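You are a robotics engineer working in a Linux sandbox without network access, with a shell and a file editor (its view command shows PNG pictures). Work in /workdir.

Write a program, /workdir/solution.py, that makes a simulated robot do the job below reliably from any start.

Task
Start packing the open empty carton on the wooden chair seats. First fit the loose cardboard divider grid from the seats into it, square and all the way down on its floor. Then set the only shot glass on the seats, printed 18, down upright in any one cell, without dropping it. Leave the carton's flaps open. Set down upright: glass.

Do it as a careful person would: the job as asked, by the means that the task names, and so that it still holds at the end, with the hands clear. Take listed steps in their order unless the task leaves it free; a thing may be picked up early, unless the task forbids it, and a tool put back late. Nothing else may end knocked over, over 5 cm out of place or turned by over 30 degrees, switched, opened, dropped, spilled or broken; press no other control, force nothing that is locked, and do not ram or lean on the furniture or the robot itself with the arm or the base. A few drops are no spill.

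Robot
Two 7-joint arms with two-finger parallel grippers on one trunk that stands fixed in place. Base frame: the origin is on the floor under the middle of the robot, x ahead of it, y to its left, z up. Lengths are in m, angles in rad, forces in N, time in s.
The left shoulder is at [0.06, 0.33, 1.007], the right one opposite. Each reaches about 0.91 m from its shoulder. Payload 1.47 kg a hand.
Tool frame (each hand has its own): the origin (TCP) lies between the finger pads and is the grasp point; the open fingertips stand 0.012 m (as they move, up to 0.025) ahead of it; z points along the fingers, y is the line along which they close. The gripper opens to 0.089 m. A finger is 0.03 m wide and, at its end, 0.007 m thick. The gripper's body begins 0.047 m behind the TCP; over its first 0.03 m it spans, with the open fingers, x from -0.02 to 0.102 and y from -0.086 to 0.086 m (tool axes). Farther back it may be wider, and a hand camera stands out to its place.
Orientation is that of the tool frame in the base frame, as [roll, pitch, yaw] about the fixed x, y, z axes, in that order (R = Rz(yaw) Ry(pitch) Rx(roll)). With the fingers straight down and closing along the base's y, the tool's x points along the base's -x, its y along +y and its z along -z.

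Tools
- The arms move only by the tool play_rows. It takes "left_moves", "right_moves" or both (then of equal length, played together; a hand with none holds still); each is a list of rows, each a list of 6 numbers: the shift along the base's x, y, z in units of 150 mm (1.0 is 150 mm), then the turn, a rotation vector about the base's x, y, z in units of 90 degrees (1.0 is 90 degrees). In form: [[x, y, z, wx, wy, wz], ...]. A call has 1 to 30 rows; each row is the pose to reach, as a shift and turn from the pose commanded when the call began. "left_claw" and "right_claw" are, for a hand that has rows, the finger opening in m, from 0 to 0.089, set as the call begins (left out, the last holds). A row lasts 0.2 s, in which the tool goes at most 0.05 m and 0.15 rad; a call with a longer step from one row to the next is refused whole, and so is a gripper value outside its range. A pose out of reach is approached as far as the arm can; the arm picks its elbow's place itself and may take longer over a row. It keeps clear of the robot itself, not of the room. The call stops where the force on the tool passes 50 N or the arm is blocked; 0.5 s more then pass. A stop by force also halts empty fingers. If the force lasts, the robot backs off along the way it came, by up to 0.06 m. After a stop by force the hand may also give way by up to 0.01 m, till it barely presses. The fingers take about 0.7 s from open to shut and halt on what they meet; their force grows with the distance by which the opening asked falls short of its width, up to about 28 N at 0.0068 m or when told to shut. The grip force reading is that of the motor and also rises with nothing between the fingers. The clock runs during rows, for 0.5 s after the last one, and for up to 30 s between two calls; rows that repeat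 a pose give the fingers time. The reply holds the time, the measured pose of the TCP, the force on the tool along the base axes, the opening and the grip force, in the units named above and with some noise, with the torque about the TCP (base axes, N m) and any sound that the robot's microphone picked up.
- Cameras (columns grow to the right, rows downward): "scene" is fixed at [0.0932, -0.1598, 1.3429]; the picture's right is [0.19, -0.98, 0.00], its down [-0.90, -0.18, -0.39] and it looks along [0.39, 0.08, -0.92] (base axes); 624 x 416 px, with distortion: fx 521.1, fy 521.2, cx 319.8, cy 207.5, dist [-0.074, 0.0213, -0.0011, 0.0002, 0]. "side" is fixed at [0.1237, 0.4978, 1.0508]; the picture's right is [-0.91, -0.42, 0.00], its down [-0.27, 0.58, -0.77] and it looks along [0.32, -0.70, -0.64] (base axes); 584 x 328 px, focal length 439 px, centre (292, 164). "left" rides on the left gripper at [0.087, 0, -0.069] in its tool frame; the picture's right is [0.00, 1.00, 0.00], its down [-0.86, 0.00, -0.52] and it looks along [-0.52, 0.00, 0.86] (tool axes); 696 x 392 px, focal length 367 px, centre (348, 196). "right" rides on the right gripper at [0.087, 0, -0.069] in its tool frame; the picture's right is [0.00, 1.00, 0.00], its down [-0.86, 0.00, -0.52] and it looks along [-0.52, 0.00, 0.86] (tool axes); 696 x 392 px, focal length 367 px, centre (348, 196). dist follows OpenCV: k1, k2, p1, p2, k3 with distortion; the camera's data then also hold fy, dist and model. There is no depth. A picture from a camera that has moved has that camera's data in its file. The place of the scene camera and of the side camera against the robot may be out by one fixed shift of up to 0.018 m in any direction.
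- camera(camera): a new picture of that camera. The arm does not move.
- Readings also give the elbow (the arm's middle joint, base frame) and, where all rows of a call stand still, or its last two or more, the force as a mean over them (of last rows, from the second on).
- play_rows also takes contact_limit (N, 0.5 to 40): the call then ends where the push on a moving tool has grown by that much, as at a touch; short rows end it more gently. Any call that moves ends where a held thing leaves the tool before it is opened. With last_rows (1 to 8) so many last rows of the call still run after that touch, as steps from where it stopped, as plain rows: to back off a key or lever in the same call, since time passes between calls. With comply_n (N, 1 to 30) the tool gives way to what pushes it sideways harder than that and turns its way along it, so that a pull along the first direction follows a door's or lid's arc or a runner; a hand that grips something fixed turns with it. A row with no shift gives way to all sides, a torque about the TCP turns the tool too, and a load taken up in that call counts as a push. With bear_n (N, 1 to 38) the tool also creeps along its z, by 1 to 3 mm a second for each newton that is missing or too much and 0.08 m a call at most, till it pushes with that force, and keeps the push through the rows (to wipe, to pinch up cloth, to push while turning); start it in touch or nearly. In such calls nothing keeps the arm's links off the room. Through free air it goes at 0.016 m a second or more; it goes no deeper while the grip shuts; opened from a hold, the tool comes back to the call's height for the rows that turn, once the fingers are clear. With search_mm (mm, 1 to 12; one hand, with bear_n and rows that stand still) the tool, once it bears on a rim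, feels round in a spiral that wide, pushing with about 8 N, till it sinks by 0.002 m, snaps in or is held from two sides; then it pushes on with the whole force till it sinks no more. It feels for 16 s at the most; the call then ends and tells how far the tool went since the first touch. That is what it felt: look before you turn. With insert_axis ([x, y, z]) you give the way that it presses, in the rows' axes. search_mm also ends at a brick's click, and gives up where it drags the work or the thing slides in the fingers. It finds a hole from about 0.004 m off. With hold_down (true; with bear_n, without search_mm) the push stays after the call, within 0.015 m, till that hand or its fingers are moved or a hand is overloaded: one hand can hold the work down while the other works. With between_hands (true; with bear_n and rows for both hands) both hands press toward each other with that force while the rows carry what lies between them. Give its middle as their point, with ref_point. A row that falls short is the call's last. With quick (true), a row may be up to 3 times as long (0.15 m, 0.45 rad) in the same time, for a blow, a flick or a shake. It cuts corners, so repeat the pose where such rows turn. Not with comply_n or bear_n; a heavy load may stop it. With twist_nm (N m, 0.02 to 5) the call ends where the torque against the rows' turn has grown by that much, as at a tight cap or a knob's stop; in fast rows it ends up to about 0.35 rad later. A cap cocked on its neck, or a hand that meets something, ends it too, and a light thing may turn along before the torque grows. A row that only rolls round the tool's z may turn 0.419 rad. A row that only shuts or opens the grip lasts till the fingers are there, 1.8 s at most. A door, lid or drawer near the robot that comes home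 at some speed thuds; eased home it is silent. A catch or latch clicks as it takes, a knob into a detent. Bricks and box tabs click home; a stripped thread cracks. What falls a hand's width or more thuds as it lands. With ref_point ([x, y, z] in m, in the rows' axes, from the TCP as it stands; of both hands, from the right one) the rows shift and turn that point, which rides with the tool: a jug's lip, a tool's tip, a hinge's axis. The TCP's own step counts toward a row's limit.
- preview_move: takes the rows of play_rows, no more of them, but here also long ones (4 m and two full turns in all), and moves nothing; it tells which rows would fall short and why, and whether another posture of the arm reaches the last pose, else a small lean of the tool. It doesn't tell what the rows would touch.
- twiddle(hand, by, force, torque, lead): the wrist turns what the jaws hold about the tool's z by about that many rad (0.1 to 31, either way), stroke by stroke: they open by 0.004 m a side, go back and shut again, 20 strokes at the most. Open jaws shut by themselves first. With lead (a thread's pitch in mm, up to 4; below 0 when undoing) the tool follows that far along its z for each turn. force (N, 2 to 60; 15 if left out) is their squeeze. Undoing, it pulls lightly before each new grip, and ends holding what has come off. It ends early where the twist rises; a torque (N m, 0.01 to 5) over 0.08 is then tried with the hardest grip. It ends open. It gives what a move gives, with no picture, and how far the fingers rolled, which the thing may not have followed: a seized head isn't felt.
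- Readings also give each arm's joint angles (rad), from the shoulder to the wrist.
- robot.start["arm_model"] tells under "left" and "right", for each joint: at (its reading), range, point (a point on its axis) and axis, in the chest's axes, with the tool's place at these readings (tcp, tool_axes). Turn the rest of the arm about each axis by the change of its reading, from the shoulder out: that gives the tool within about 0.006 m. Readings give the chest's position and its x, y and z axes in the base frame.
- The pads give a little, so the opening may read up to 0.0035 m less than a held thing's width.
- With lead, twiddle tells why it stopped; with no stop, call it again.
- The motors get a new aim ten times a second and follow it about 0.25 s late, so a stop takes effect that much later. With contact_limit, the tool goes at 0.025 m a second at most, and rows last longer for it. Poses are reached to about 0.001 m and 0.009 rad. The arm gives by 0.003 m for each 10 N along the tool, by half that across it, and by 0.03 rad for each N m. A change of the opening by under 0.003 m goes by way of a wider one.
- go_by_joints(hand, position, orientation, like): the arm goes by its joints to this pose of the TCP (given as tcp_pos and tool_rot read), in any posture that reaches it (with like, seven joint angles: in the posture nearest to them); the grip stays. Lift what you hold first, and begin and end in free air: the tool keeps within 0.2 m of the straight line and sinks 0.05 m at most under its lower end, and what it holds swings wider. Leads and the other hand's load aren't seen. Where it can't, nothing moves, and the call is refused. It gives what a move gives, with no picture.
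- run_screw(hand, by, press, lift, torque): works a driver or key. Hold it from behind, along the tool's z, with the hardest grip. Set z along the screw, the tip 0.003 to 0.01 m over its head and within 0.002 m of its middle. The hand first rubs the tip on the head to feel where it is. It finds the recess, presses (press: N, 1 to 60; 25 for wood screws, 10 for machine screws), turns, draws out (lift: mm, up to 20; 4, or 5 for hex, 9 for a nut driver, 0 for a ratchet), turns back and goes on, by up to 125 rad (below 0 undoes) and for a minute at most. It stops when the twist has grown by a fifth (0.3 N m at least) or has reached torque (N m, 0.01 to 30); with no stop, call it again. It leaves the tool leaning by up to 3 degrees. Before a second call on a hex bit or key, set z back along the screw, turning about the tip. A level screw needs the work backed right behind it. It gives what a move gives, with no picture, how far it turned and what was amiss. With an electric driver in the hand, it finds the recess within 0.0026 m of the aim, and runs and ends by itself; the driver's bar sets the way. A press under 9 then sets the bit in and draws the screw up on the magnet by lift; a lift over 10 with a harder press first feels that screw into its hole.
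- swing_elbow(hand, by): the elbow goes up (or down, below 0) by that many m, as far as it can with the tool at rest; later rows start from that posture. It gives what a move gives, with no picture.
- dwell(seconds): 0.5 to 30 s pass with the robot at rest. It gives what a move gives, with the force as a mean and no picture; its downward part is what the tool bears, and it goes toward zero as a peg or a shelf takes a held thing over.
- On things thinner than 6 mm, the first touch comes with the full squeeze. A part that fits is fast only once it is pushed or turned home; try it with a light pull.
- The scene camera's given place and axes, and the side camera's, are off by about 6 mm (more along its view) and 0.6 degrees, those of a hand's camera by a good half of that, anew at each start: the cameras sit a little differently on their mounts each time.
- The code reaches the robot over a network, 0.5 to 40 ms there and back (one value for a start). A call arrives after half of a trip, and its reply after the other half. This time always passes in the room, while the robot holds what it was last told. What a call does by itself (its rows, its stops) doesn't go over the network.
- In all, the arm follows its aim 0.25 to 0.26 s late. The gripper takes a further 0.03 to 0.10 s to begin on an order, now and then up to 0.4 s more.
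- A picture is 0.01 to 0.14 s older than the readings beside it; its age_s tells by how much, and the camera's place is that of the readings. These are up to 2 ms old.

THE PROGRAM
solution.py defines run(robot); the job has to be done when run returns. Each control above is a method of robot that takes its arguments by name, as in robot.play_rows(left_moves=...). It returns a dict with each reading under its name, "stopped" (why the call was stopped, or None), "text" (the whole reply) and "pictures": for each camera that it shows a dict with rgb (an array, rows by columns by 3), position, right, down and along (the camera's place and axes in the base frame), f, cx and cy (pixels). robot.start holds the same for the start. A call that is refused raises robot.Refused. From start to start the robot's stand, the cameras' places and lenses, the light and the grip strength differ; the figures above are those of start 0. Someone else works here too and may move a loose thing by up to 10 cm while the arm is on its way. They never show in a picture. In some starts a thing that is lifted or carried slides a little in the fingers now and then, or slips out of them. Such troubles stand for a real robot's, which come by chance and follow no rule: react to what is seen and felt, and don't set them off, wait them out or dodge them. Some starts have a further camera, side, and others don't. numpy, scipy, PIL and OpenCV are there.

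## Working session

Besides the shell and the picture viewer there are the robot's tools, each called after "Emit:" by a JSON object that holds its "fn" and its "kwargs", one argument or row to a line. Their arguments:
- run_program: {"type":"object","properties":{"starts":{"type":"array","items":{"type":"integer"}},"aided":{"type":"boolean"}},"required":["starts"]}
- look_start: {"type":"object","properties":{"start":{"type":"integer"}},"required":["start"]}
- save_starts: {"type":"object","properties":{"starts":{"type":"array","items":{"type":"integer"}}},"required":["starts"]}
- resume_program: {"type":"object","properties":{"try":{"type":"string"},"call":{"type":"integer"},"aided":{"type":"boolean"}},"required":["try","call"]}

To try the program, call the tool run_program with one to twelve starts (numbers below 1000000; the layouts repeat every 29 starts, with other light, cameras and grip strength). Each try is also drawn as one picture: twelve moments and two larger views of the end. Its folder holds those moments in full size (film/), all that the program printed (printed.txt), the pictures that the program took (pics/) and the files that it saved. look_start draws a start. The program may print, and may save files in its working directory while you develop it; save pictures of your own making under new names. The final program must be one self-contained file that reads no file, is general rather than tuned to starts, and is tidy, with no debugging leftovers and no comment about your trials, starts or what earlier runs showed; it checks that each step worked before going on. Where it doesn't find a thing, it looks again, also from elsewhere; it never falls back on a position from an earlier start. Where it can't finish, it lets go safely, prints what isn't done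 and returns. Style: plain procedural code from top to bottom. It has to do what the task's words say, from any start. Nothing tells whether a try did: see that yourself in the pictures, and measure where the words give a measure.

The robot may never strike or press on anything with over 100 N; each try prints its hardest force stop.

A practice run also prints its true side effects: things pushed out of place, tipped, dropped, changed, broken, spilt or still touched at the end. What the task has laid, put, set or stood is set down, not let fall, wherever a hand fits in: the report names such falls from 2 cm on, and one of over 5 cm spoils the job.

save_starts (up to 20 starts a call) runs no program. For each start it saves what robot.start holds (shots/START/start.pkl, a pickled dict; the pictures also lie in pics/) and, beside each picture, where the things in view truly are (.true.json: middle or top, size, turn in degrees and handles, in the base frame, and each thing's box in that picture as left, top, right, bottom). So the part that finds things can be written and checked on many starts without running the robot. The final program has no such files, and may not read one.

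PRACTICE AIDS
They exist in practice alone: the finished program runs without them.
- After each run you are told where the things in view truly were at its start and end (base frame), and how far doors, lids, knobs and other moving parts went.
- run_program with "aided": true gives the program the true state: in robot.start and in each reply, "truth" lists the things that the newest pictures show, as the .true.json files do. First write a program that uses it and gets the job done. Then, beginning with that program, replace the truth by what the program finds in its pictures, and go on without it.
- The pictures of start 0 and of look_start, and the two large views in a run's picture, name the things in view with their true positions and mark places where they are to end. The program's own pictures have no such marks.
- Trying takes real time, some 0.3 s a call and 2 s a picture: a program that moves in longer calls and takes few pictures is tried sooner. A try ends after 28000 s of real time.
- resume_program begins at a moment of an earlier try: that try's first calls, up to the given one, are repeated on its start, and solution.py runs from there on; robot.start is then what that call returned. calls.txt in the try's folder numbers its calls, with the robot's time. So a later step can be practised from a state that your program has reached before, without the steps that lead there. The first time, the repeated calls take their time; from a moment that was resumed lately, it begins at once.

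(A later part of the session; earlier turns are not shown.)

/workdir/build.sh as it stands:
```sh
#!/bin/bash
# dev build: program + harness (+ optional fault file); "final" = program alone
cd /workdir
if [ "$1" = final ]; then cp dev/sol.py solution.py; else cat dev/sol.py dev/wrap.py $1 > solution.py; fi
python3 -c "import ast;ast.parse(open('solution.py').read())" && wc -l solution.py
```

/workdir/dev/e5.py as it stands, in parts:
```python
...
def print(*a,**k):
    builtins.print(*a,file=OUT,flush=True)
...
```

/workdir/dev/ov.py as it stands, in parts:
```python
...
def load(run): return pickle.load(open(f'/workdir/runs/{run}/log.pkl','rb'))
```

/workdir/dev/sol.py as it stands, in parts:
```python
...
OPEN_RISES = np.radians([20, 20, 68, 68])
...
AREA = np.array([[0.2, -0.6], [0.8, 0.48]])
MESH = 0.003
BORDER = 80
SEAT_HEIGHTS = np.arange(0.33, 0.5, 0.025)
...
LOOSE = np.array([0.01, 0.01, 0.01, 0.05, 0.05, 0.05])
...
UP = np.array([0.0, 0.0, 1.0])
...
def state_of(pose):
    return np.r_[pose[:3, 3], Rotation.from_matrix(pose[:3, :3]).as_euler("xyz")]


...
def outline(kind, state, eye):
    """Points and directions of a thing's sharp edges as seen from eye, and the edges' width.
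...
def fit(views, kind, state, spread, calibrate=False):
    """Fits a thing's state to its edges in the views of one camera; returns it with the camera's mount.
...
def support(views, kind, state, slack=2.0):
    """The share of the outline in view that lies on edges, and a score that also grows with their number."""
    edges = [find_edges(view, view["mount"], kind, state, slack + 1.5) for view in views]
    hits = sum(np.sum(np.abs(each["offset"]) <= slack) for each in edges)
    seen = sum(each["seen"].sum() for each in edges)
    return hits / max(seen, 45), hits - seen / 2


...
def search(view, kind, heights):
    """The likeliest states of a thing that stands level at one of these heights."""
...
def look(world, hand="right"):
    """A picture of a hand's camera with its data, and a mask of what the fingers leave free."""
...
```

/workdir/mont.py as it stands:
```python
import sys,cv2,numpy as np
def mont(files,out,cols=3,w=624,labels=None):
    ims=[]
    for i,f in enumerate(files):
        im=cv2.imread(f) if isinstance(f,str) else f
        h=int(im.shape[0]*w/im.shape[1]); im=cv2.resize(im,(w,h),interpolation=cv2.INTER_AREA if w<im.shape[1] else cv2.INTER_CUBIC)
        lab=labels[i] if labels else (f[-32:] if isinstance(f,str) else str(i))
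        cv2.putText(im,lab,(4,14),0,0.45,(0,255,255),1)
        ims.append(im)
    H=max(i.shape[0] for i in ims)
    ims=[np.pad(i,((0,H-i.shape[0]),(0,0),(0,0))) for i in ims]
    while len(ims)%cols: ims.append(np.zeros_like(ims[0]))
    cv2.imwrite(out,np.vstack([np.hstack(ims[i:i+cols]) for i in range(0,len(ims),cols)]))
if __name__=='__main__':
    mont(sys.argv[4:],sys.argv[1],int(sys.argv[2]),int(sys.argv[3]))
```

```bash
cd /workdir; cp dev/sol.py dev/sol_v2.py; ./build.sh final; cat tr.sh; cat dev/wrap.py; cat dev/mkfault.py; ls runs; ls runs/013_start30 runs/013_start33
```

```text
848 solution.py
#!/bin/bash
# compact trace: drops survey travel, joints
sed 's/ q \[[^]]*\]//; s/  */ /g; s/right_//g; s/contact_limit/cl/; s/'"'"'//g' "$1/trace.txt" | grep -v "claw: 0.089\|pic .* survey\|pic .* calibrate\|joints at" | cut -c1-${2:-170}


# ======================= dev harness =======================
import pickle as _pk, time as _tm
_run = run
_T = open('trace.txt', 'w'); _PICS = []; _TR = {}; _W = {}
FAULT = None
def _log(*a): print(*a, file=_T, flush=True)
def _f(v, k=1e3, n=1): return np.round(np.array(v, float) * k, n).tolist()
class _Proxy:
    def __init__(s, r): s.r = r; s.start = r.start; s.Refused = r.Refused; s.last = r.start
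    def _truth(s, r):
        for x in r.get('truth') or []:
            if x['name'] in ('divider', 'glass', 'carton', 'ring light') and x['centre'][1] < 0.4:
                v = (x['centre'], x['yaw'], x['tilt'])
                if _TR.get(x['name']) != v: _log('    TRUTH', x['name'], v)
                _TR[x['name']] = v
    def camera(s, camera):
        r = s.r.camera(camera=camera); s._truth(r)
        _PICS.append(dict(cam=camera, pic=dict(r['pictures'][camera]), state={k: v for k, v in s.last.items() if k not in ('pictures', 'arm_model')}, truth=dict(_TR),
                          world={k: (dict(v) if isinstance(v, dict) else v) for k, v in _W.get('w', {}).items() if k not in ('robot', 'reading')}, tag=_W.get('tag')))
        _log('  pic', len(_PICS) - 1, camera, _W.get('tag')); return r
    def _did(s, r, what):
        s.last = r
        _log(f"t={r['time']:.1f}", what, 'at', _f(r['right_tcp_pos']), 'F', r['right_force'], 'M', r['right_moment'], 'w', r['right_width'], 'q', np.round(r['right_joint angles'], 2).tolist(), (r['stopped'] or '')[:150])
        for l in r['text'].split('\n'):
            if 'sound' in l or 'heard' in l: _log('   ', l); print(r['time'], l[:100])
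        s._truth(r); return r
    def play_rows(s, **k):
        if FAULT: FAULT(s, k)
        return s._did(s.r.play_rows(**k), str({a: b for a, b in k.items() if 'moves' not in a}))
    def go_by_joints(s, **k): return s._did(s.r.go_by_joints(**k), 'joints')
def _hook(name, show=None):
    f = globals()[name]
    def g(world, *a, **k):
        _W['w'] = world; old = _W.get('tag'); _W['tag'] = name; t = _tm.process_time()
        try: r = f(world, *a, **k)
        finally: _W['tag'] = old
        _log('>>', name, f'cpu {_tm.process_time()-t:.1f}', show(world, a, r) if show else ''); return r
    globals()[name] = g
def _st(s): return None if s is None else _f(s[:6])
_hook('calibrate', lambda w, a, r: (_st(w['carton']), _f(w['mount']['right'])))
_hook('survey', lambda w, a, r: {k: _st(w[k]) for k in ('carton', 'lamp', 'divider', 'glass')})
_hook('plan', lambda w, a, r: [_st(state_of(p)) for p in (r[0], r[3])])
_hook('watch_carton', lambda w, a, r: (_f(r), _st(w['carton'])))
_hook('see_hold', lambda w, a, r: ('hold', _st(state_of(np.linalg.inv(fingers_down(0, 0, 0, 0)) .dot(np.eye(4)) @ w['hold'])), 'world', _st(state_of(tool_pose(w) @ w['hold']))))
for _n in ('lower_divider', 'lower_glass'): _hook(_n, lambda w, a, r: r)
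for _n in ('pick_up', 'clear_hand'): _hook(_n)
_best_fit = best_fit
def best_fit(views, kind, guesses, spread, share=0.75):
    s = _best_fit(views, kind, guesses, spread, 0); sup = support(views, kind, s)
    _log('   fit', kind, 'ok' if sup[0] >= share else 'NO', _st(s), np.round(sup, 2).tolist()); return s if sup[0] >= share else None
_check = check
def check(c, m):
    if not c: _log('!!', m)
    _check(c, m)
PRELUDE = None
def run(robot):
    import os; _log(os.getcwd())
    try:
        p = _Proxy(robot)
        if PRELUDE: PRELUDE(p)
        _run(p)
    finally: _pk.dump(_PICS, open('log.pkl', 'wb'))
"""usage: mkfault.py "{17:[('move','glass',.088,-.048,0)], ...}"  -> dev/fault.py (test harness only)"""
import sys,pickle
S=eval(sys.argv[1]); K={}
for i,v in S.items(): K[tuple(pickle.load(open(f'/workdir/shots/{i}/start.pkl','rb'))['right_tcp_pos'])]=v
open('/workdir/dev/fault.py','w').write(f'_SC = {K!r}\n'+'''
_S = []; _N = {}
def PRELUDE(p):
    _S.extend(min(_SC.items(), key=lambda kv: np.linalg.norm(np.subtract(kv[0], p.start['right_tcp_pos'])))[1]); _log('SCENARIO', _S)
    world = {"robot": p, "reading": p.start, "mount": {"left": np.zeros(6), "right": np.zeros(6)}, "load": None, "way out": [], "way back": []}
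    moves = [s for s in _S if s[0] == 'move']
    _N['off'] = True
    for _, kind, dx, dy, dyaw in moves:
        for _ in range(3):
            try:
                if 'carton' not in world: calibrate(world)
                survey(world)
                nominal = world['carton'][:2] + {'glass': (-.08, -.44), 'divider': (0, -.26)}[kind]
                target = np.r_[nominal + (dx, dy), world['carton'][2], 0, 0, dyaw]
                high, low, over, grip = plan(dict(world, **{kind: target}), kind); _W['w'] = world
                rel = np.linalg.inv(pose_of(target)) @ grip; old = grips
                globals()['grips'] = lambda k, st: [(0, pose_of(st) @ rel)]
                try: pick_up(world, kind)
                finally: globals()['grips'] = old
                break
            except RuntimeError: clear_hand(world)
        world['way back'] = [high, low, shift(0, 0, .008) @ grip]; clear_hand(world)
    p.start = dict(p.start, **{k: v for k, v in p.last.items() if k != 'arm_model'}); _N['off'] = False; _log('PRELUDE DONE')
def level_yaw(world): return state_of(tool_pose(world) @ world['hold'])[5]
def FAULT(p, k):
    w = _W.get('w')
    if _N.get('off') or not w or not w['load']: return
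    n = _N[w['load']] = _N.get(w['load'], 0) + 1
    for s in _S:
        if s[0] == 'drop' and s[1:3] == (w['load'], n):
            _log('FAULT drop'); k['right_claw'] = p.last['right_width'] + 0.006; _N['shut'] = True
            r = p.r.play_rows(right_moves=[[0] * 6] * 2, right_claw=k['right_claw']); k['right_claw'] = 0.0
        if s[0] == 'dropat' and s[1:3] == (w['load'], n):
            _log('FAULT dropat'); rows = np.array(k['right_moves']); m = int(len(rows) * s[3])
            p.r.play_rows(right_moves=rows[:m].tolist()); p.r.play_rows(right_moves=[[0] * 6] * 2, right_claw=p.last['right_width'] + 0.006)
            k['right_moves'] = [[0] * 6] * 3; k['right_claw'] = 0.0
        if s[0] == 'slide' and s[1:3] == (w['load'], n):
            _log('FAULT slide'); w['hold'] = pose_of(s[3]) @ w['hold']
''')
003_start0
004_start0
005_start0
006_start0
007_start1
007_start2
007_start3
007_start4
007_start5
007_start6
008_start10
008_start11
008_start12
008_start13
008_start14
008_start15
008_start16
008_start7
008_start8
008_start9
009_start3
010_start3
011_start14
011_start6
011_start7
011_start8
012_start17
012_start18
012_start19
012_start20
012_start21
012_start22
013_start23
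013_start29
013_start30
013_start32
013_start33
013_start35
runs/013_start30:
calls.txt
film
film.png
log.pkl
pics
printed.txt
solution.py
trace.txt

runs/013_start33:
calls.txt
film
film.png
log.pkl
pics
printed.txt
solution.py
trace.txt
```

Emit:
{"fn": "run_program", "kwargs": {
  "starts": [101,102,103]
}}

```text
start 101: the program ran to its end; ended at 331 s after 160 calls; force stops 0; side effects: none; picture: runs/014_start101/film.png
truly, at the start (base frame, m): divider middle [0.5, -0.19, 0.41], turned 180.0 degrees; carton A top [0.5, 0.07, 0.385], turned 180.0 degrees; glass middle [0.42, -0.37, 0.413], turned 180.0 degrees; carton a near dust flap middle [0.382, 0.07, 0.468], turned to 112.0 degrees (shut 0.0, open 125.0); carton a wide flap middle [0.5, -0.061, 0.469], turned to 160.4 degrees (shut 0.0, open 170.0); carton a narrow flap middle [0.5, 0.184, 0.463], turned to 160.0 degrees (shut 0.0, open 170.0); carton a far dust flap middle [0.618, 0.07, 0.468], turned to 112.0 degrees (shut 0.0, open 125.0); ring light head middle [0.602, -0.385, 0.813], turned to 0.0 degrees (shut -55.0, open 8.0); ring light power button middle [0.584, -0.372, 0.406], slid to -0.0 (shut 0.0, open 0.002); carton middle [0.5, 0.07, 0.416], turned 180.0 degrees; ring light middle [0.628, -0.359, 0.556], turned 180.0 degrees; right wooden chair middle [0.61, -0.289, 0.495], turned 178.0 degrees; left wooden chair middle [0.628, 0.134, 0.495], turned 178.0 degrees; smallest bag pack middle [0.683, 0.275, 0.438]; short bag pack middle [0.67, 0.27, 0.422], turned -94.0 degrees; medium bag pack middle [0.66, 0.267, 0.406], turned -88.0 degrees
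truly, at the end (base frame, m): divider middle [0.5, -0.19, 0.41], turned 180.0 degrees; carton A top [0.5, 0.07, 0.385], turned 180.0 degrees; glass middle [0.42, -0.37, 0.413], turned 180.0 degrees; carton a near dust flap middle [0.382, 0.07, 0.468], turned to 112.0 degrees (shut 0.0, open 125.0); carton a wide flap middle [0.5, -0.061, 0.469], turned to 160.4 degrees (shut 0.0, open 170.0); carton a narrow flap middle [0.5, 0.184, 0.463], turned to 160.0 degrees (shut 0.0, open 170.0); carton a far dust flap middle [0.618, 0.07, 0.468], turned to 112.0 degrees (shut 0.0, open 125.0); carton middle [0.5, 0.07, 0.416], turned 180.0 degrees; left wooden chair middle [0.628, 0.134, 0.495], turned 178.0 degrees; smallest bag pack middle [0.683, 0.275, 0.438]; short bag pack middle [0.67, 0.27, 0.422], turned -94.0 degrees
truly, parts that move: carton a near dust flap turns from 0 (shut) to 125 (open) degrees: 112 at the start, 112 to 112 on the way, 112 at the end; carton a wide flap turns from 0 (shut) to 170 (open) degrees: 160.4 at the start, 160.4 to 160.4 on the way, 160.4 at the end; carton a narrow flap turns from 0 (shut) to 170 (open) degrees: 160 at the start, 160 to 160 on the way, 160 at the end; carton a far dust flap turns from 0 (shut) to 125 (open) degrees: 112 at the start, 112 to 112 on the way, 112 at the end; ring light head turns from -55 (shut) to 8 (open) degrees: 0 at the start, 0 to 0 on the way, 0 at the end; ring light power button slides from 0 (shut) to 2 (open) mm: -0 at the start, -0 to -0 on the way, -0 at the end; second cabinet door turns from 0 (shut) to 92 (open) degrees: 89.8 at the start, 89.8 to 89.8 on the way, 89.8 at the end
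Trouble: the pictures of the carton don't agree.
Trouble: the pictures of the carton don't agree.
Trouble: the pictures of the carton don't agree.
Trouble: the pictures of the carton don't agree.
Trouble: the pictures of the carton don't agree.
Trouble: the pictures of the carton don't agree.
Trouble: the pictures of the carton don't agree.
Trouble: the pictures of the carton don't agree.
Trouble: the pictures of the carton don't agree.
Trouble: the pictures of the carton don't agree.
Not done: the divider and the glass are not in the carton.

start 102: the program ran to its end; ended at 169 s after 96 calls; force stops 0; side effects: none; picture: runs/014_start102/film.png
truly, at the start (base frame, m): divider middle [0.45, -0.19, 0.41], turned 180.0 degrees; carton A top [0.45, 0.07, 0.385], turned 180.0 degrees; glass middle [0.37, -0.37, 0.413], turned 180.0 degrees; ring light head middle [0.552, -0.385, 0.813], turned to 0.0 degrees (shut -55.0, open 8.0); carton a far dust flap middle [0.568, 0.07, 0.468], turned to 112.0 degrees (shut 0.0, open 125.0); carton a wide flap middle [0.45, -0.061, 0.469], turned to 160.4 degrees (shut 0.0, open 170.0); carton a narrow flap middle [0.45, 0.184, 0.463], turned to 160.0 degrees (shut 0.0, open 170.0); carton a near dust flap middle [0.332, 0.07, 0.468], turned to 112.0 degrees (shut 0.0, open 125.0); ring light middle [0.578, -0.358, 0.556], turned 180.0 degrees; left wooden chair middle [0.578, 0.134, 0.495], turned 178.0 degrees; carton middle [0.45, 0.07, 0.416], turned 180.0 degrees; right wooden chair middle [0.56, -0.289, 0.495], turned 178.0 degrees; ring light power button middle [0.534, -0.372, 0.406], slid to -0.0 (shut 0.0, open 0.002); smallest bag pack middle [0.633, 0.275, 0.438]; short bag pack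 middle [0.62, 0.27, 0.422], turned -94.0 degrees; medium bag pack middle [0.61, 0.267, 0.406], turned -88.0 degrees
truly, at the end (base frame, m): divider middle [0.456, 0.075, 0.413], turned 180.0 degrees; carton A top [0.455, 0.075, 0.385], turned 180.0 degrees; glass middle [0.43, 0.076, 0.416], turned 180.0 degrees; ring light head middle [0.552, -0.385, 0.813], turned to 0.1 degrees (shut -55.0, open 8.0); carton a wide flap middle [0.454, -0.056, 0.469], turned to 160.5 degrees (shut 0.0, open 170.0); glass middle [0.545, 0.6, 0.781], turned -85.0 degrees; carton a near dust flap middle [0.336, 0.075, 0.468], turned to 112.0 degrees (shut 0.0, open 125.0); ring light middle [0.578, -0.358, 0.556], turned 180.0 degrees; right wooden chair middle [0.56, -0.289, 0.495], turned 178.0 degrees; ring light power button middle [0.534, -0.372, 0.406], slid to -0.0 (shut 0.0, open 0.002); glass middle [0.615, 0.6, 0.781], turned -73.0 degrees; carton middle [0.455, 0.075, 0.416], turned 180.0 degrees; carton a narrow flap middle [0.455, 0.189, 0.463], turned to 160.1 degrees (shut 0.0, open 170.0); carton a far dust flap middle [0.573, 0.074, 0.468], turned to 112.0 degrees (shut 0.0, open 125.0)
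truly, parts that move: ring light head turns from -55 (shut) to 8 (open) degrees: 0 at the start, 0 to 0.1 on the way, 0.1 at the end; carton a far dust flap turns from 0 (shut) to 125 (open) degrees: 112 at the start, 112 to 112 on the way, 112 at the end; carton a wide flap turns from 0 (shut) to 170 (open) degrees: 160.4 at the start, 160.4 to 160.5 on the way, 160.5 at the end; carton a narrow flap turns from 0 (shut) to 170 (open) degrees: 160 at the start, 160 to 160.1 on the way, 160.1 at the end; carton a near dust flap turns from 0 (shut) to 125 (open) degrees: 112 at the start, 112 to 112 on the way, 112 at the end; ring light power button slides from 0 (shut) to 2 (open) mm: -0 at the start, -0 to -0 on the way, -0 at the end; second cabinet door turns from 0 (shut) to 92 (open) degrees: 89.8 at the start, 89.8 to 89.8 on the way, 89.8 at the end; bottom cabinet door turns from 0 (shut) to 92 (open) degrees: -0 at the start, -0 to -0 on the way, -0 at the end
Done: the divider is on the carton's floor and the glass stands in a cell.

start 103: the program ran to its end; ended at 168 s after 96 calls; force stops 0; side effects: none; picture: runs/014_start103/film.png
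truly, at the start (base frame, m): divider middle [0.5, -0.24, 0.41], turned 180.0 degrees; carton A top [0.5, 0.02, 0.385], turned 180.0 degrees; glass middle [0.42, -0.42, 0.413], turned 180.0 degrees; carton a far dust flap middle [0.618, 0.02, 0.468], turned to 112.0 degrees (shut 0.0, open 125.0); carton a narrow flap middle [0.5, 0.134, 0.463], turned to 160.0 degrees (shut 0.0, open 170.0); carton a near dust flap middle [0.382, 0.02, 0.468], turned to 112.0 degrees (shut 0.0, open 125.0); carton a wide flap middle [0.5, -0.111, 0.469], turned to 160.4 degrees (shut 0.0, open 170.0); carton middle [0.5, 0.02, 0.416], turned 180.0 degrees; left wooden chair middle [0.628, 0.084, 0.495], turned 178.0 degrees; smallest bag pack middle [0.683, 0.225, 0.438]; short bag pack middle [0.67, 0.22, 0.422], turned -94.0 degrees; ring light head middle [0.602, -0.435, 0.813], turned to 0.0 degrees (shut -55.0, open 8.0); medium bag pack middle [0.66, 0.217, 0.406], turned -88.0 degrees; long bag pack middle [0.656, 0.215, 0.39], turned -92.0 degrees; second cabinet door middle [0.265, -0.718, 0.637], turned to 89.8 degrees (shut 0.0, open 92.0); ring light middle [0.628, -0.409, 0.556], turned 180.0 degrees
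truly, at the end (base frame, m): divider middle [0.504, 0.025, 0.413], turned 180.0 degrees; carton A top [0.504, 0.024, 0.385], turned 180.0 degrees; glass middle [0.477, 0.026, 0.416], turned -180.0 degrees; carton a wide flap middle [0.504, -0.107, 0.469], turned to 160.5 degrees (shut 0.0, open 170.0); carton a near dust flap middle [0.386, 0.024, 0.468], turned to 112.0 degrees (shut 0.0, open 125.0); glass middle [0.595, 0.55, 0.781], turned -85.0 degrees; ring light head middle [0.602, -0.435, 0.813], turned to 0.1 degrees (shut -55.0, open 8.0); carton middle [0.504, 0.024, 0.416], turned 180.0 degrees; right wooden chair middle [0.61, -0.339, 0.495], turned 178.0 degrees; ring light power button middle [0.584, -0.422, 0.406], slid to -0.0 (shut 0.0, open 0.002); ring light middle [0.628, -0.409, 0.556], turned 180.0 degrees; carton a far dust flap middle [0.623, 0.023, 0.468], turned to 112.0 degrees (shut 0.0, open 125.0)
truly, parts that move: carton a far dust flap turns from 0 (shut) to 125 (open) degrees: 112 at the start, 112 to 112 on the way, 112 at the end; carton a narrow flap turns from 0 (shut) to 170 (open) degrees: 160 at the start, 160 to 160 on the way, 160 at the end; carton a near dust flap turns from 0 (shut) to 125 (open) degrees: 112 at the start, 112 to 112 on the way, 112 at the end; carton a wide flap turns from 0 (shut) to 170 (open) degrees: 160.4 at the start, 160.4 to 160.5 on the way, 160.5 at the end; ring light head turns from -55 (shut) to 8 (open) degrees: 0 at the start, 0 to 0.1 on the way, 0.1 at the end; second cabinet door turns from 0 (shut) to 92 (open) degrees: 89.8 at the start, 89.8 to 89.8 on the way, 89.8 at the end; ring light power button slides from 0 (shut) to 2 (open) mm: -0 at the start, -0 to -0 on the way,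 -0 at the end; bottom cabinet door turns from 0 (shut) to 92 (open) degrees: -0 at the start, -0 to -0 on the way, -0 at the end
Done: the divider is on the carton's floor and the glass stands in a cell.
```

```bash
cd /workdir; ls runs/014_start101/pics | head -30; cat dev/ov.py; head -c 900 runs/014_start101/pics/$(ls runs/014_start101/pics | grep json | head -1); sed -n 1,20p runs/014_start101/calls.txt | cut -c1-200
```

```text
000_left.json
000_left.png
000_right.json
000_right.png
000_scene.json
000_scene.png
000_side.json
000_side.png
007_right.json
007_right.png
009_right.json
009_right.png
012_right.json
012_right.png
015_right.json
015_right.png
017_right.json
017_right.png
020_right.json
020_right.png
027_right.json
027_right.png
029_right.json
029_right.png
032_right.json
032_right.png
035_right.json
035_right.png
037_right.json
037_right.png
import sys; sys.path+=['/workdir','/workdir/dev']
import pickle, numpy as np, cv2, importlib
import sol
from sol import *
from mont import mont
class R:
    def __init__(s,rec): s.rec=rec
    def camera(s,camera): return {'pictures':{camera:s.rec['pic']}}
def world_of(rec):
    w=dict(rec['world']); w['robot']=R(rec); w['reading']=rec['state']; return w
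def view_of(rec): return look(world_of(rec),rec['cam'])
def draw(view,kind,state,k=2,reach=3.5,slack=2.0,img=None):
    im=cv2.resize(view['image'][:,:,::-1].astype(np.uint8),None,fx=k,fy=k,interpolation=cv2.INTER_CUBIC) if img is None else img
    if img is None:
        m=cv2.resize(view['free'],None,fx=k,fy=k,interpolation=cv2.INTER_NEAREST)<250
        im[m]=(im[m]*0.75+np.array([60,0,0])).clip(0,255).astype(np.uint8)
    e=find_edges(view,view['mount'],kind,state,reach)
    px=project(view,view['mount'],outline(kind,state,view['eye'])[0])
    hit=np.zeros(len(px),bool); hit[np.flatnonzero(e['found'])[np.abs(e['offset'])<=slack]]=True
    for p,s,h in zip(px,e['seen'],hit):
        if abs(p).max()<3000: cv2.circle(im,tuple(((p+0.5)*k-0.5).round().astype(int)),3,(0,200,0) if h else (0,0,255) if s else (255,0,0),-1)
    return im
def load(run): return pickle.load(open(f'/workdir/runs/{run}/log.pkl','rb'))
{"position": [0.3607, 0.1202, 0.7853], "right": [0.0001, 1.0, 0.0017], "down": [0.8563, -0.001, 0.5165], "along": [0.5165, 0.0014, -0.8563], "f": 366.8, "cx": 348.0, "cy": 196.0, "age_s": 0.026}1 2.4 s play_rows
2 3.5 s play_rows
3 5.2 s play_rows
4 6.6 s go_by_joints
5 7.5 s play_rows
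6 7.5 s camera
7 9.5 s play_rows
8 9.5 s camera
9 11.2 s play_rows
10 11.2 s camera
11 26.9 s play_rows
12 26.9 s camera
13 30.2 s play_rows
14 30.2 s camera
15 32.3 s play_rows
16 32.3 s camera
17 35.0 s play_rows
18 36.3 s play_rows
19 39.0 s play_rows
20 39.8 s go_by_joints
```

```bash
cd /workdir; cat dev/mont.py; python3 - <<'E'
import sys; sys.path+=['/workdir','/workdir/dev']
from mont import mont
import cv2,numpy as np
ims=[cv2.imread(f'runs/014_start101/pics/{n:03d}_right.png') for n in (7,9,12,15,17,20)]
cv2.imwrite('v/a.png',np.vstack([np.hstack(ims[i:i+2]) for i in (0,2,4)]))
E
sed -n 11,16p runs/014_start101/calls.txt; cat runs/014_start101/pics/0{07,09,12,15,17,20}_right.json
```

```text
11 26.9 s play_rows
12 26.9 s camera
13 30.2 s play_rows
14 30.2 s camera
15 32.3 s play_rows
16 32.3 s camera
{"position": [0.27, -0.1716, 0.7677], "right": [0.5698, 0.8217, 0.0057], "down": [0.7004, -0.4893, 0.5197], "along": [0.4299, -0.2922, -0.8543], "f": 366.8, "cx": 348.0, "cy": 196.0, "age_s": 0.022}{"position": [0.2534, -0.0896, 0.787], "right": [-0.0052, 1.0, -0.0063], "down": [0.8553, 0.0077, 0.5181], "along": [0.5181, -0.0027, -0.8553], "f": 366.8, "cx": 348.0, "cy": 196.0, "age_s": 0.047}{"position": [0.2536, 0.0485, 0.7484], "right": [-0.0038, 1.0, 0.0013], "down": [0.8556, 0.0026, 0.5177], "along": [0.5177, 0.0031, -0.8556], "f": 366.8, "cx": 348.0, "cy": 196.0, "age_s": 0.035}{"position": [0.3546, 0.1864, 0.7577], "right": [0.7199, 0.6941, 0.0051], "down": [0.6541, -0.6809, 0.3295], "along": [0.2322, -0.2338, -0.9442], "f": 366.8, "cx": 348.0, "cy": 196.0, "age_s": 0.038}{"position": [0.5104, 0.1827, 0.7277], "right": [0.7095, -0.7047, -0.0035], "down": [-0.6357, -0.6423, 0.4282], "along": [-0.304, -0.3016, -0.9037], "f": 366.8, "cx": 348.0, "cy": 196.0, "age_s":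 0.033}{"position": [0.4336, 0.172, 0.7596], "right": [1.0, 0.0042, -0.0001], "down": [0.004, -0.9579, 0.287], "along": [0.0012, -0.287, -0.9579], "f": 366.8, "cx": 348.0, "cy": 196.0, "age_s": 0.049}cat: dev/mont.py: No such file or directory
```

View /workdir/v/a.png

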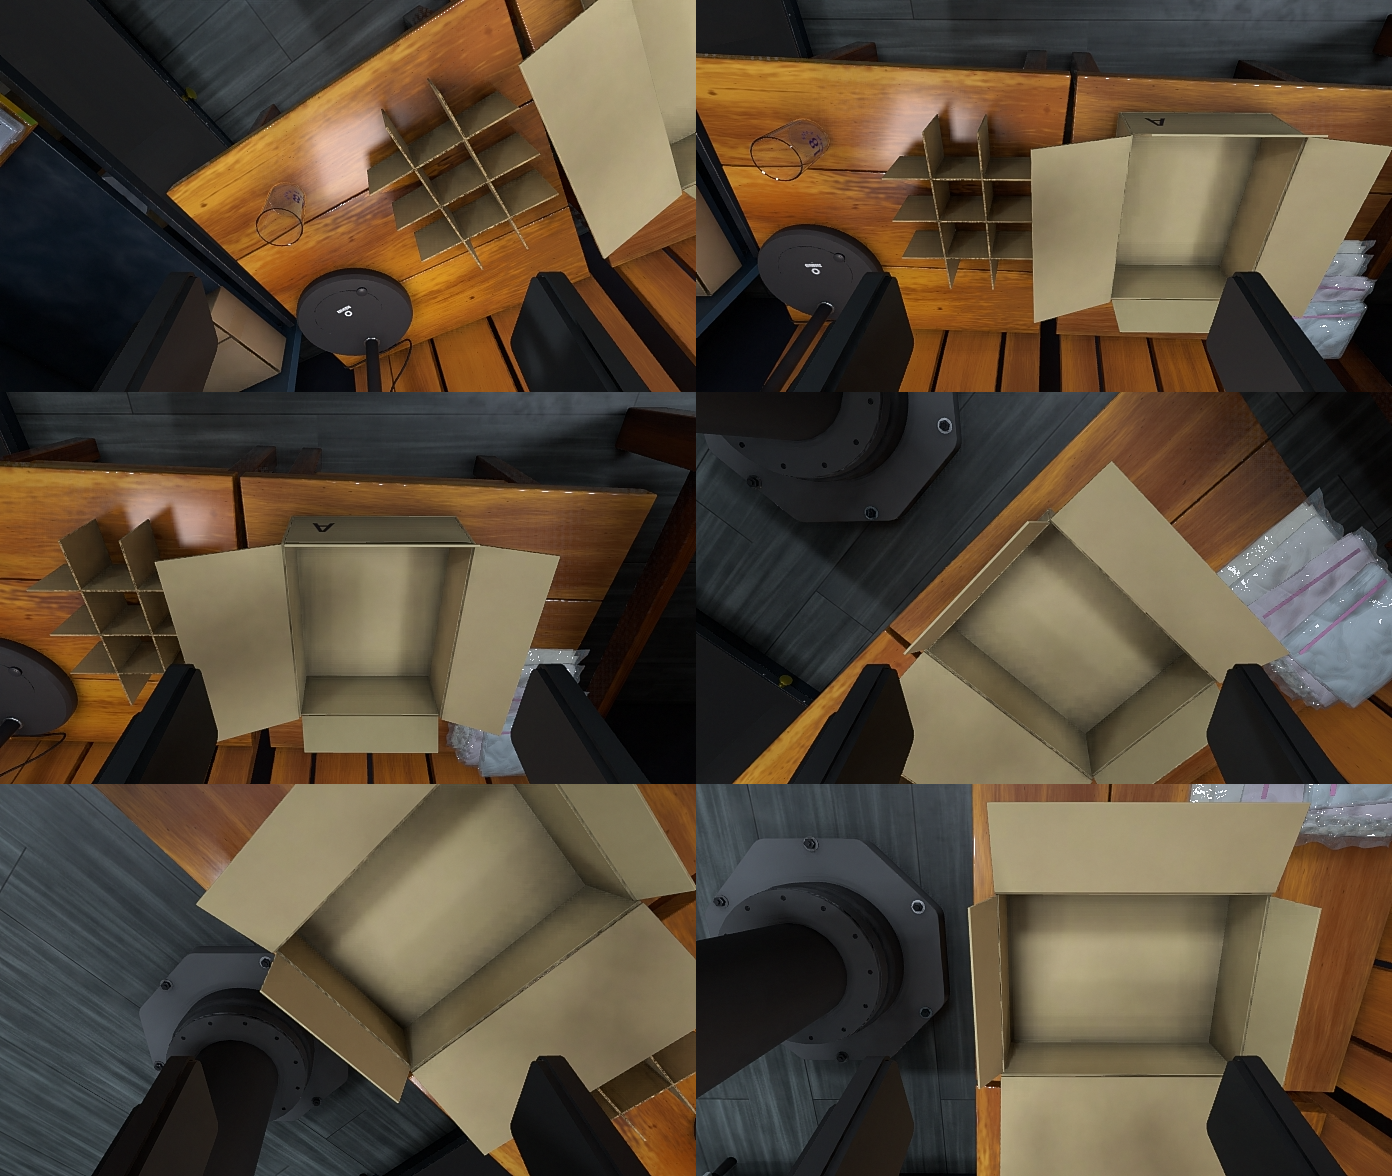

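```bash
cd /workdir; cat > dev/rp.py <<'E'
"""views from a run's pics folder (no log.pkl needed)"""
import sys; sys.path+=['/workdir','/workdir/dev']
import json, glob, numpy as np, cv2
import sol
from sol import *
CAM=np.eye(4); CAM[:3,:3]=np.array([[0,1,0],[-np.cos(.5411),0,-np.sin(.5411)],[-np.sin(.5411),0,np.cos(.5411)]]).T; CAM[:3,3]=[.087,0,-.069]
class R:
    def __init__(s,pic): s.pic=pic
    def camera(s,camera): return {'pictures':{camera:s.pic}}
def pic_view(path,mount=np.zeros(6),width=0.089):
    d=json.load(open(path[:-4]+'.json')); d['rgb']=cv2.imread(path)[:,:,::-1].copy()
    hand='left' if 'left' in path else 'right'
    P=np.eye(4); P[:3,:3]=np.array([d['right'],d['down'],d['along']]).T; P[:3,3]=d['position']
    st=state_of(P@np.linalg.inv(CAM))
    w={'robot':R(d),'reading':{hand+'_tcp_pos':st[:3],hand+'_tool_rot':st[3:],hand+'_width':width},'mount':{hand:mount}}
    return look(w,hand)
def pics(run,hand='right'): return sorted(p for p in glob.glob(f'/workdir/runs/{run}/pics/*_{hand}.png') if '000_' not in p)
E
python3 - <<'E'
import sys; sys.path+=['/workdir/dev']
from rp import *
np.set_printoptions(precision=3,suppress=True,linewidth=150)
views=[pic_view(p) for p in pics('014_start101')[:6]]
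print([v['hand'] for v in views])
G=search(views[2],'carton',SEAT_HEIGHTS)
for g in G:
    f=fit(views[2:3],'carton',g,LOOSE*[1,1,2,0,0,1])[0]
    print(g[:6],f[:6],support(views[2:3],'carton',f),support(views[2:3],'carton',f,3.0),support(views[:3],'carton',f,3.0))
t=np.r_[.5,.07,.382,0,0,0,OPEN_RISES]
f=fit(views[2:3],'carton',t,LOOSE*[1,1,2,0,0,1])[0]
print(f[:6],support(views[2:3],'carton',f),support(views[:3],'carton',f,3.0))
for h in SEAT_HEIGHTS: print(h,[g[[0,1,5]] for g in search(views[2],'carton',[h])[:2]])
E
```

```text
[array([ 0.342, -0.221,  0.699,  3.136,  0.005,  2.535]), array([ 0.341, -0.09 ,  0.718, -3.135,  0.004, -3.136]), array([ 0.341,  0.049,  0.68 ,  3.14 ,  0.003, -3.138]), array([ 0.404,  0.136,  0.672,  3.136, -0.205,  2.339]), array([ 0.454,  0.126,  0.65 , -3.138, -0.099,  0.788]), array([ 0.434,  0.105,  0.671, -3.142, -0.25 ,  1.575])]
[0.434 0.108 0.43  0.    0.    0.   ] [ 0.434  0.106  0.432  0.     0.    -0.01 ] (np.float64(0.7619047619047619), np.float64(49.5)) (np.float64(0.8306878306878307), np.float64(62.5)) (np.float64(0.6469002695417789), np.float64(54.5))
[ 0.434  0.051  0.43   0.     0.    -3.142] [ 0.434  0.054  0.431  0.     0.    -3.122] (np.float64(0.6237113402061856), np.float64(24.0)) (np.float64(0.7164948453608248), np.float64(42.0)) (np.float64(0.533498759305211), np.float64(13.5))
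[ 0.446  0.132  0.38   0.     0.    -0.087] [ 0.45   0.133  0.376  0.     0.    -0.078] (np.float64(0.5990338164251208), np.float64(20.5)) (np.float64(0.6038647342995169), np.float64(21.5)) (np.float64(0.49271844660194175), np.float64(-3.0))
[ 0.434  0.069  0.43   0.     0.    -3.142] [ 0.435  0.066  0.43   0.     0.    -3.14 ] (np.float64(0.6122448979591837), np.float64(22.0)) (np.float64(0.7091836734693877), np.float64(41.0)) (np.float64(0.5253807106598984), np.float64(10.0))
[ 0.496  0.076  0.388  0.     0.    -0.001] (np.float64(0.9743589743589743), np.float64(92.5)) (np.float64(0.9741379310344828), np.float64(220.0))
0.33 [array([ 0.461,  0.174, -0.087]), array([ 0.575,  0.096, -1.571])]
0.35500000000000004 [array([ 0.452,  0.153, -0.087]), array([ 0.452,  0.135, -3.142])]
0.38000000000000006 [array([ 0.446,  0.132, -0.087]), array([ 0.443,  0.111, -3.142])]
0.4050000000000001 [array([ 0.434,  0.024, -3.142]), array([ 0.437,  0.072, -3.142])]
0.4300000000000001 [array([0.434, 0.108, 0.   ]), array([ 0.434,  0.051, -3.142])]
0.4550000000000001 [array([ 0.425,  0.099, -0.087]), array([ 0.425,  0.06 , -3.142])]
0.48000000000000015 [array([ 0.416,  0.009, -3.142]), array([ 0.416,  0.045, -3.142])]
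```

```bash
cd /workdir; cat > dev/c1.py <<'E'
import sys; sys.path+=['/workdir/dev']
from rp import *
import os, time
np.set_printoptions(precision=3,suppress=True,linewidth=150)
def truth(n):
    k=n%29
    return (.45,.07) if k%3==0 and k<=18 else (.5,.02) if k%3==1 and k<=19 else (.5,.07)
sets=[]
for r in sorted(os.listdir('runs')):
    if int(r[:3])<7: continue
    P=pics(r)
    if len(P)<3: continue
    V=[pic_view(p) for p in P[:3]]
    if abs(V[2]['hand'][1]-0.05)>0.01: continue
    sets.append((r,V,truth(int(r.split('start')[1]))))
if __name__=='__main__':
  seen=set()
  for r,V,t in sets:
    n=r.split('start')[1]
    if n in seen: continue
    seen.add(n)
    out=[]
    for v in V[1:]:
        G=search(v,'carton',SEAT_HEIGHTS)
        out.append([int(np.linalg.norm(g[:2]-t)<0.025 and abs(g[5])<0.1) for g in G])
    print(r,out,flush=True)
E
time python3 dev/c1.py
```

```text
009_start3 [[1, 0, 0, 0], [1, 0, 0, 0]]
011_start14 [[1, 1, 1, 0], [1, 0, 0, 0]]
011_start6 [[1, 0, 0, 1], [1, 0, 0, 0]]
011_start7 [[1, 0, 0, 0], [1, 0, 0, 0]]
011_start8 [[1, 0, 0, 1], [1, 0, 0, 0]]
012_start17 [[1, 1, 1, 0], [1, 0, 0, 0]]
012_start18 [[1, 0, 0, 0], [1, 0, 0, 0]]
012_start19 [[1, 0, 0, 1], [1, 0, 0, 0]]
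012_start20 [[1, 1, 1, 0], [1, 0, 0, 0]]
012_start21 [[1, 0, 0, 0], [1, 0, 0, 0]]
012_start22 [[1, 0, 0, 0], [1, 0, 0, 1]]
013_start23 [[1, 0, 0, 1], [1, 0, 0, 0]]
013_start29 [[1, 0, 0, 0], [1, 0, 0, 0]]
013_start30 [[0, 0, 0, 0], [1, 0, 0, 0]]
013_start32 [[1, 0, 0, 0], [1, 0, 0, 0]]
013_start33 [[1, 1, 0, 0], [1, 0, 0, 0]]
013_start35 [[1, 0, 0, 0], [1, 0, 0, 0]]
014_start101 [[0, 0, 1, 1], [0, 0, 0, 0]]
014_start102 [[1, 0, 0, 0], [1, 0, 0, 0]]
014_start103 [[1, 0, 0, 1], [1, 0, 0, 0]]
real	7m47.176s
user	6m43.933s
sys	1m21.936s
```

```bash
cd /workdir; cat > dev/c2.py <<'E'
import sys; sys.path+=['/workdir/dev']
from c1 import *
def emaps(view,height,variants):
    plane = np.array([[MESH / 4, 0, AREA[0, 0]], [0, MESH / 4, AREA[0, 1]], [0, 0, height]])
    lens = np.array([[view["f"], 0, view["centre"][0]], [0, view["f"], view["centre"][1]], [0, 0, 1]])
    mapping = lens @ view["axes"].T @ (plane - np.outer(view["eye"], UP))
    size = tuple(4 * np.round((AREA[1] - AREA[0]) / MESH).astype(int))
    light = np.log(view["image"] + 20)
    shade = light[..., 0] - light[..., 2]
    flat, free = (cv2.warpPerspective(image, mapping, size, flags=cv2.WARP_INVERSE_MAP | cv2.INTER_LINEAR) for image in (shade, view["free"]))
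    flat = cv2.GaussianBlur(flat, (0, 0), 1.2)
    free = cv2.erode(free, np.ones((9, 9), np.uint8))[::4, ::4] > 250
    gx, gy = (cv2.Sobel(flat, -1, dx, dy) for dx, dy in ((1, 0), (0, 1)))
    out=[[] for v in variants]
    for angle in np.arange(8) * np.pi / 8:
        cos, sin = np.float32([np.cos(angle), np.sin(angle)])
        r0 = (np.abs(cos * gy - sin * gx) - 2 * np.abs(cos * gx + sin * gy)) / 0.3
        for o,(k,cap) in zip(out,variants):
            response = np.minimum(np.log1p(np.maximum(cv2.dilate(r0, np.ones((k, k), np.uint8))[::4, ::4],0)),cap) * free
            o.append(np.pad((response - cv2.blur(response, (11, 11)) - 0.05) * free, BORDER))
    return out
variants=[(7,9),(7,.7),(11,9),(11,.7)]
seen=set()
for r,V,t in sets[::-1][int(sys.argv[1])::2]:
    line_=[]
    for view in V[1:]:
        maps={}; best={}
        for hi,height in enumerate(np.arange(0.33,0.49,0.01)):
            for yaw in np.radians([-180,-95,-90,-5,0,5,90,175]):
                points, directions, width = outline('carton', np.r_[0, 0, height, 0, 0, yaw, OPEN_RISES], -view["axes"][:, 2])
                votes=[0]*len(variants)
                for point, direction in zip(points[::2], directions[::2]):
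                    level = round(point[2] / 0.005)
                    if level not in maps: maps[level] = emaps(view, level * 0.005, variants)
                    column, row = np.round(point[:2] / MESH).astype(int)
                    d=round(np.arctan2(direction[1], direction[0]) * 8 / np.pi) % 8
                    for i in range(len(variants)): votes[i] += maps[level][i][d][BORDER + row:row - BORDER, BORDER + column:column - BORDER]
                for i,v in enumerate(votes):
                    yy,xx=np.mgrid[:v.shape[0],:v.shape[1]]
                    ok=(np.hypot(AREA[0,0]+MESH*xx-t[0],AREA[0,1]+MESH*yy-t[1])<0.03)&(abs(yaw)<0.1)
                    good=ok&(abs(height-.382)<0.025)
                    b=best.setdefault(i,[0,0]); b[0]=max(b[0],(v*good).max()); b[1]=max(b[1],(v*~ok).max())
        line_.append([round(float(b[0]/b[1]),2) for b in best.values()])
    print(r,line_,flush=True)
E
(OMP_NUM_THREADS=1 python3 dev/c2.py 0 > v/c2a.txt & OMP_NUM_THREADS=1 python3 dev/c2.py 1 > v/c2b.txt; wait); cat v/c2a.txt v/c2b.txt
```

```text
014_start103 [[1.67, 1.84, 1.6, 1.54], [1.37, 1.4, 1.38, 1.41]]
014_start101 [[1.77, 1.73, 1.59, 1.48], [1.41, 1.36, 1.36, 1.31]]
013_start33 [[1.7, 1.81, 1.47, 1.46], [1.4, 1.38, 1.32, 1.45]]
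013_start30 [[1.6, 1.82, 1.58, 1.67], [1.44, 1.46, 1.4, 1.43]]
013_start23 [[1.74, 1.78, 1.61, 1.44], [1.46, 1.45, 1.39, 1.41]]
012_start21 [[1.71, 1.75, 1.58, 1.56], [1.27, 1.47, 1.29, 1.5]]
012_start19 [[1.73, 1.75, 1.55, 1.62], [1.51, 1.48, 1.36, 1.41]]
012_start17 [[1.62, 1.63, 1.58, 1.57], [1.24, 1.2, 1.24, 1.34]]
011_start7 [[1.75, 1.75, 1.62, 1.76], [1.35, 1.39, 1.35, 1.39]]
011_start14 [[1.83, 1.8, 1.6, 1.66], [1.41, 1.37, 1.41, 1.37]]
009_start3 [[1.37, 1.63, 1.17, 1.73], [1.03, 1.4, 1.2, 1.51]]
014_start102 [[1.47, 1.82, 1.41, 1.86], [1.03, 1.5, 1.26, 1.54]]
013_start35 [[1.65, 1.86, 1.35, 1.84], [1.56, 1.62, 1.3, 1.59]]
013_start32 [[1.52, 1.89, 1.3, 1.8], [1.57, 1.54, 1.34, 1.41]]
013_start29 [[1.77, 1.86, 1.49, 1.74], [1.38, 1.57, 1.28, 1.64]]
012_start22 [[1.48, 1.29, 1.42, 1.34], [1.38, 1.36, 1.37, 1.32]]
012_start20 [[1.6, 1.64, 1.67, 1.51], [1.38, 1.36, 1.43, 1.43]]
012_start18 [[1.51, 1.84, 1.39, 1.73], [1.09, 1.33, 1.24, 1.49]]
011_start8 [[1.72, 1.8, 1.48, 1.63], [1.43, 1.32, 1.29, 1.39]]
011_start6 [[1.54, 1.79, 1.29, 1.68], [1.15, 1.52, 1.28, 1.61]]
010_start3 [[1.57, 1.77, 1.38, 1.74], [1.01, 1.45, 1.18, 1.5]]
```

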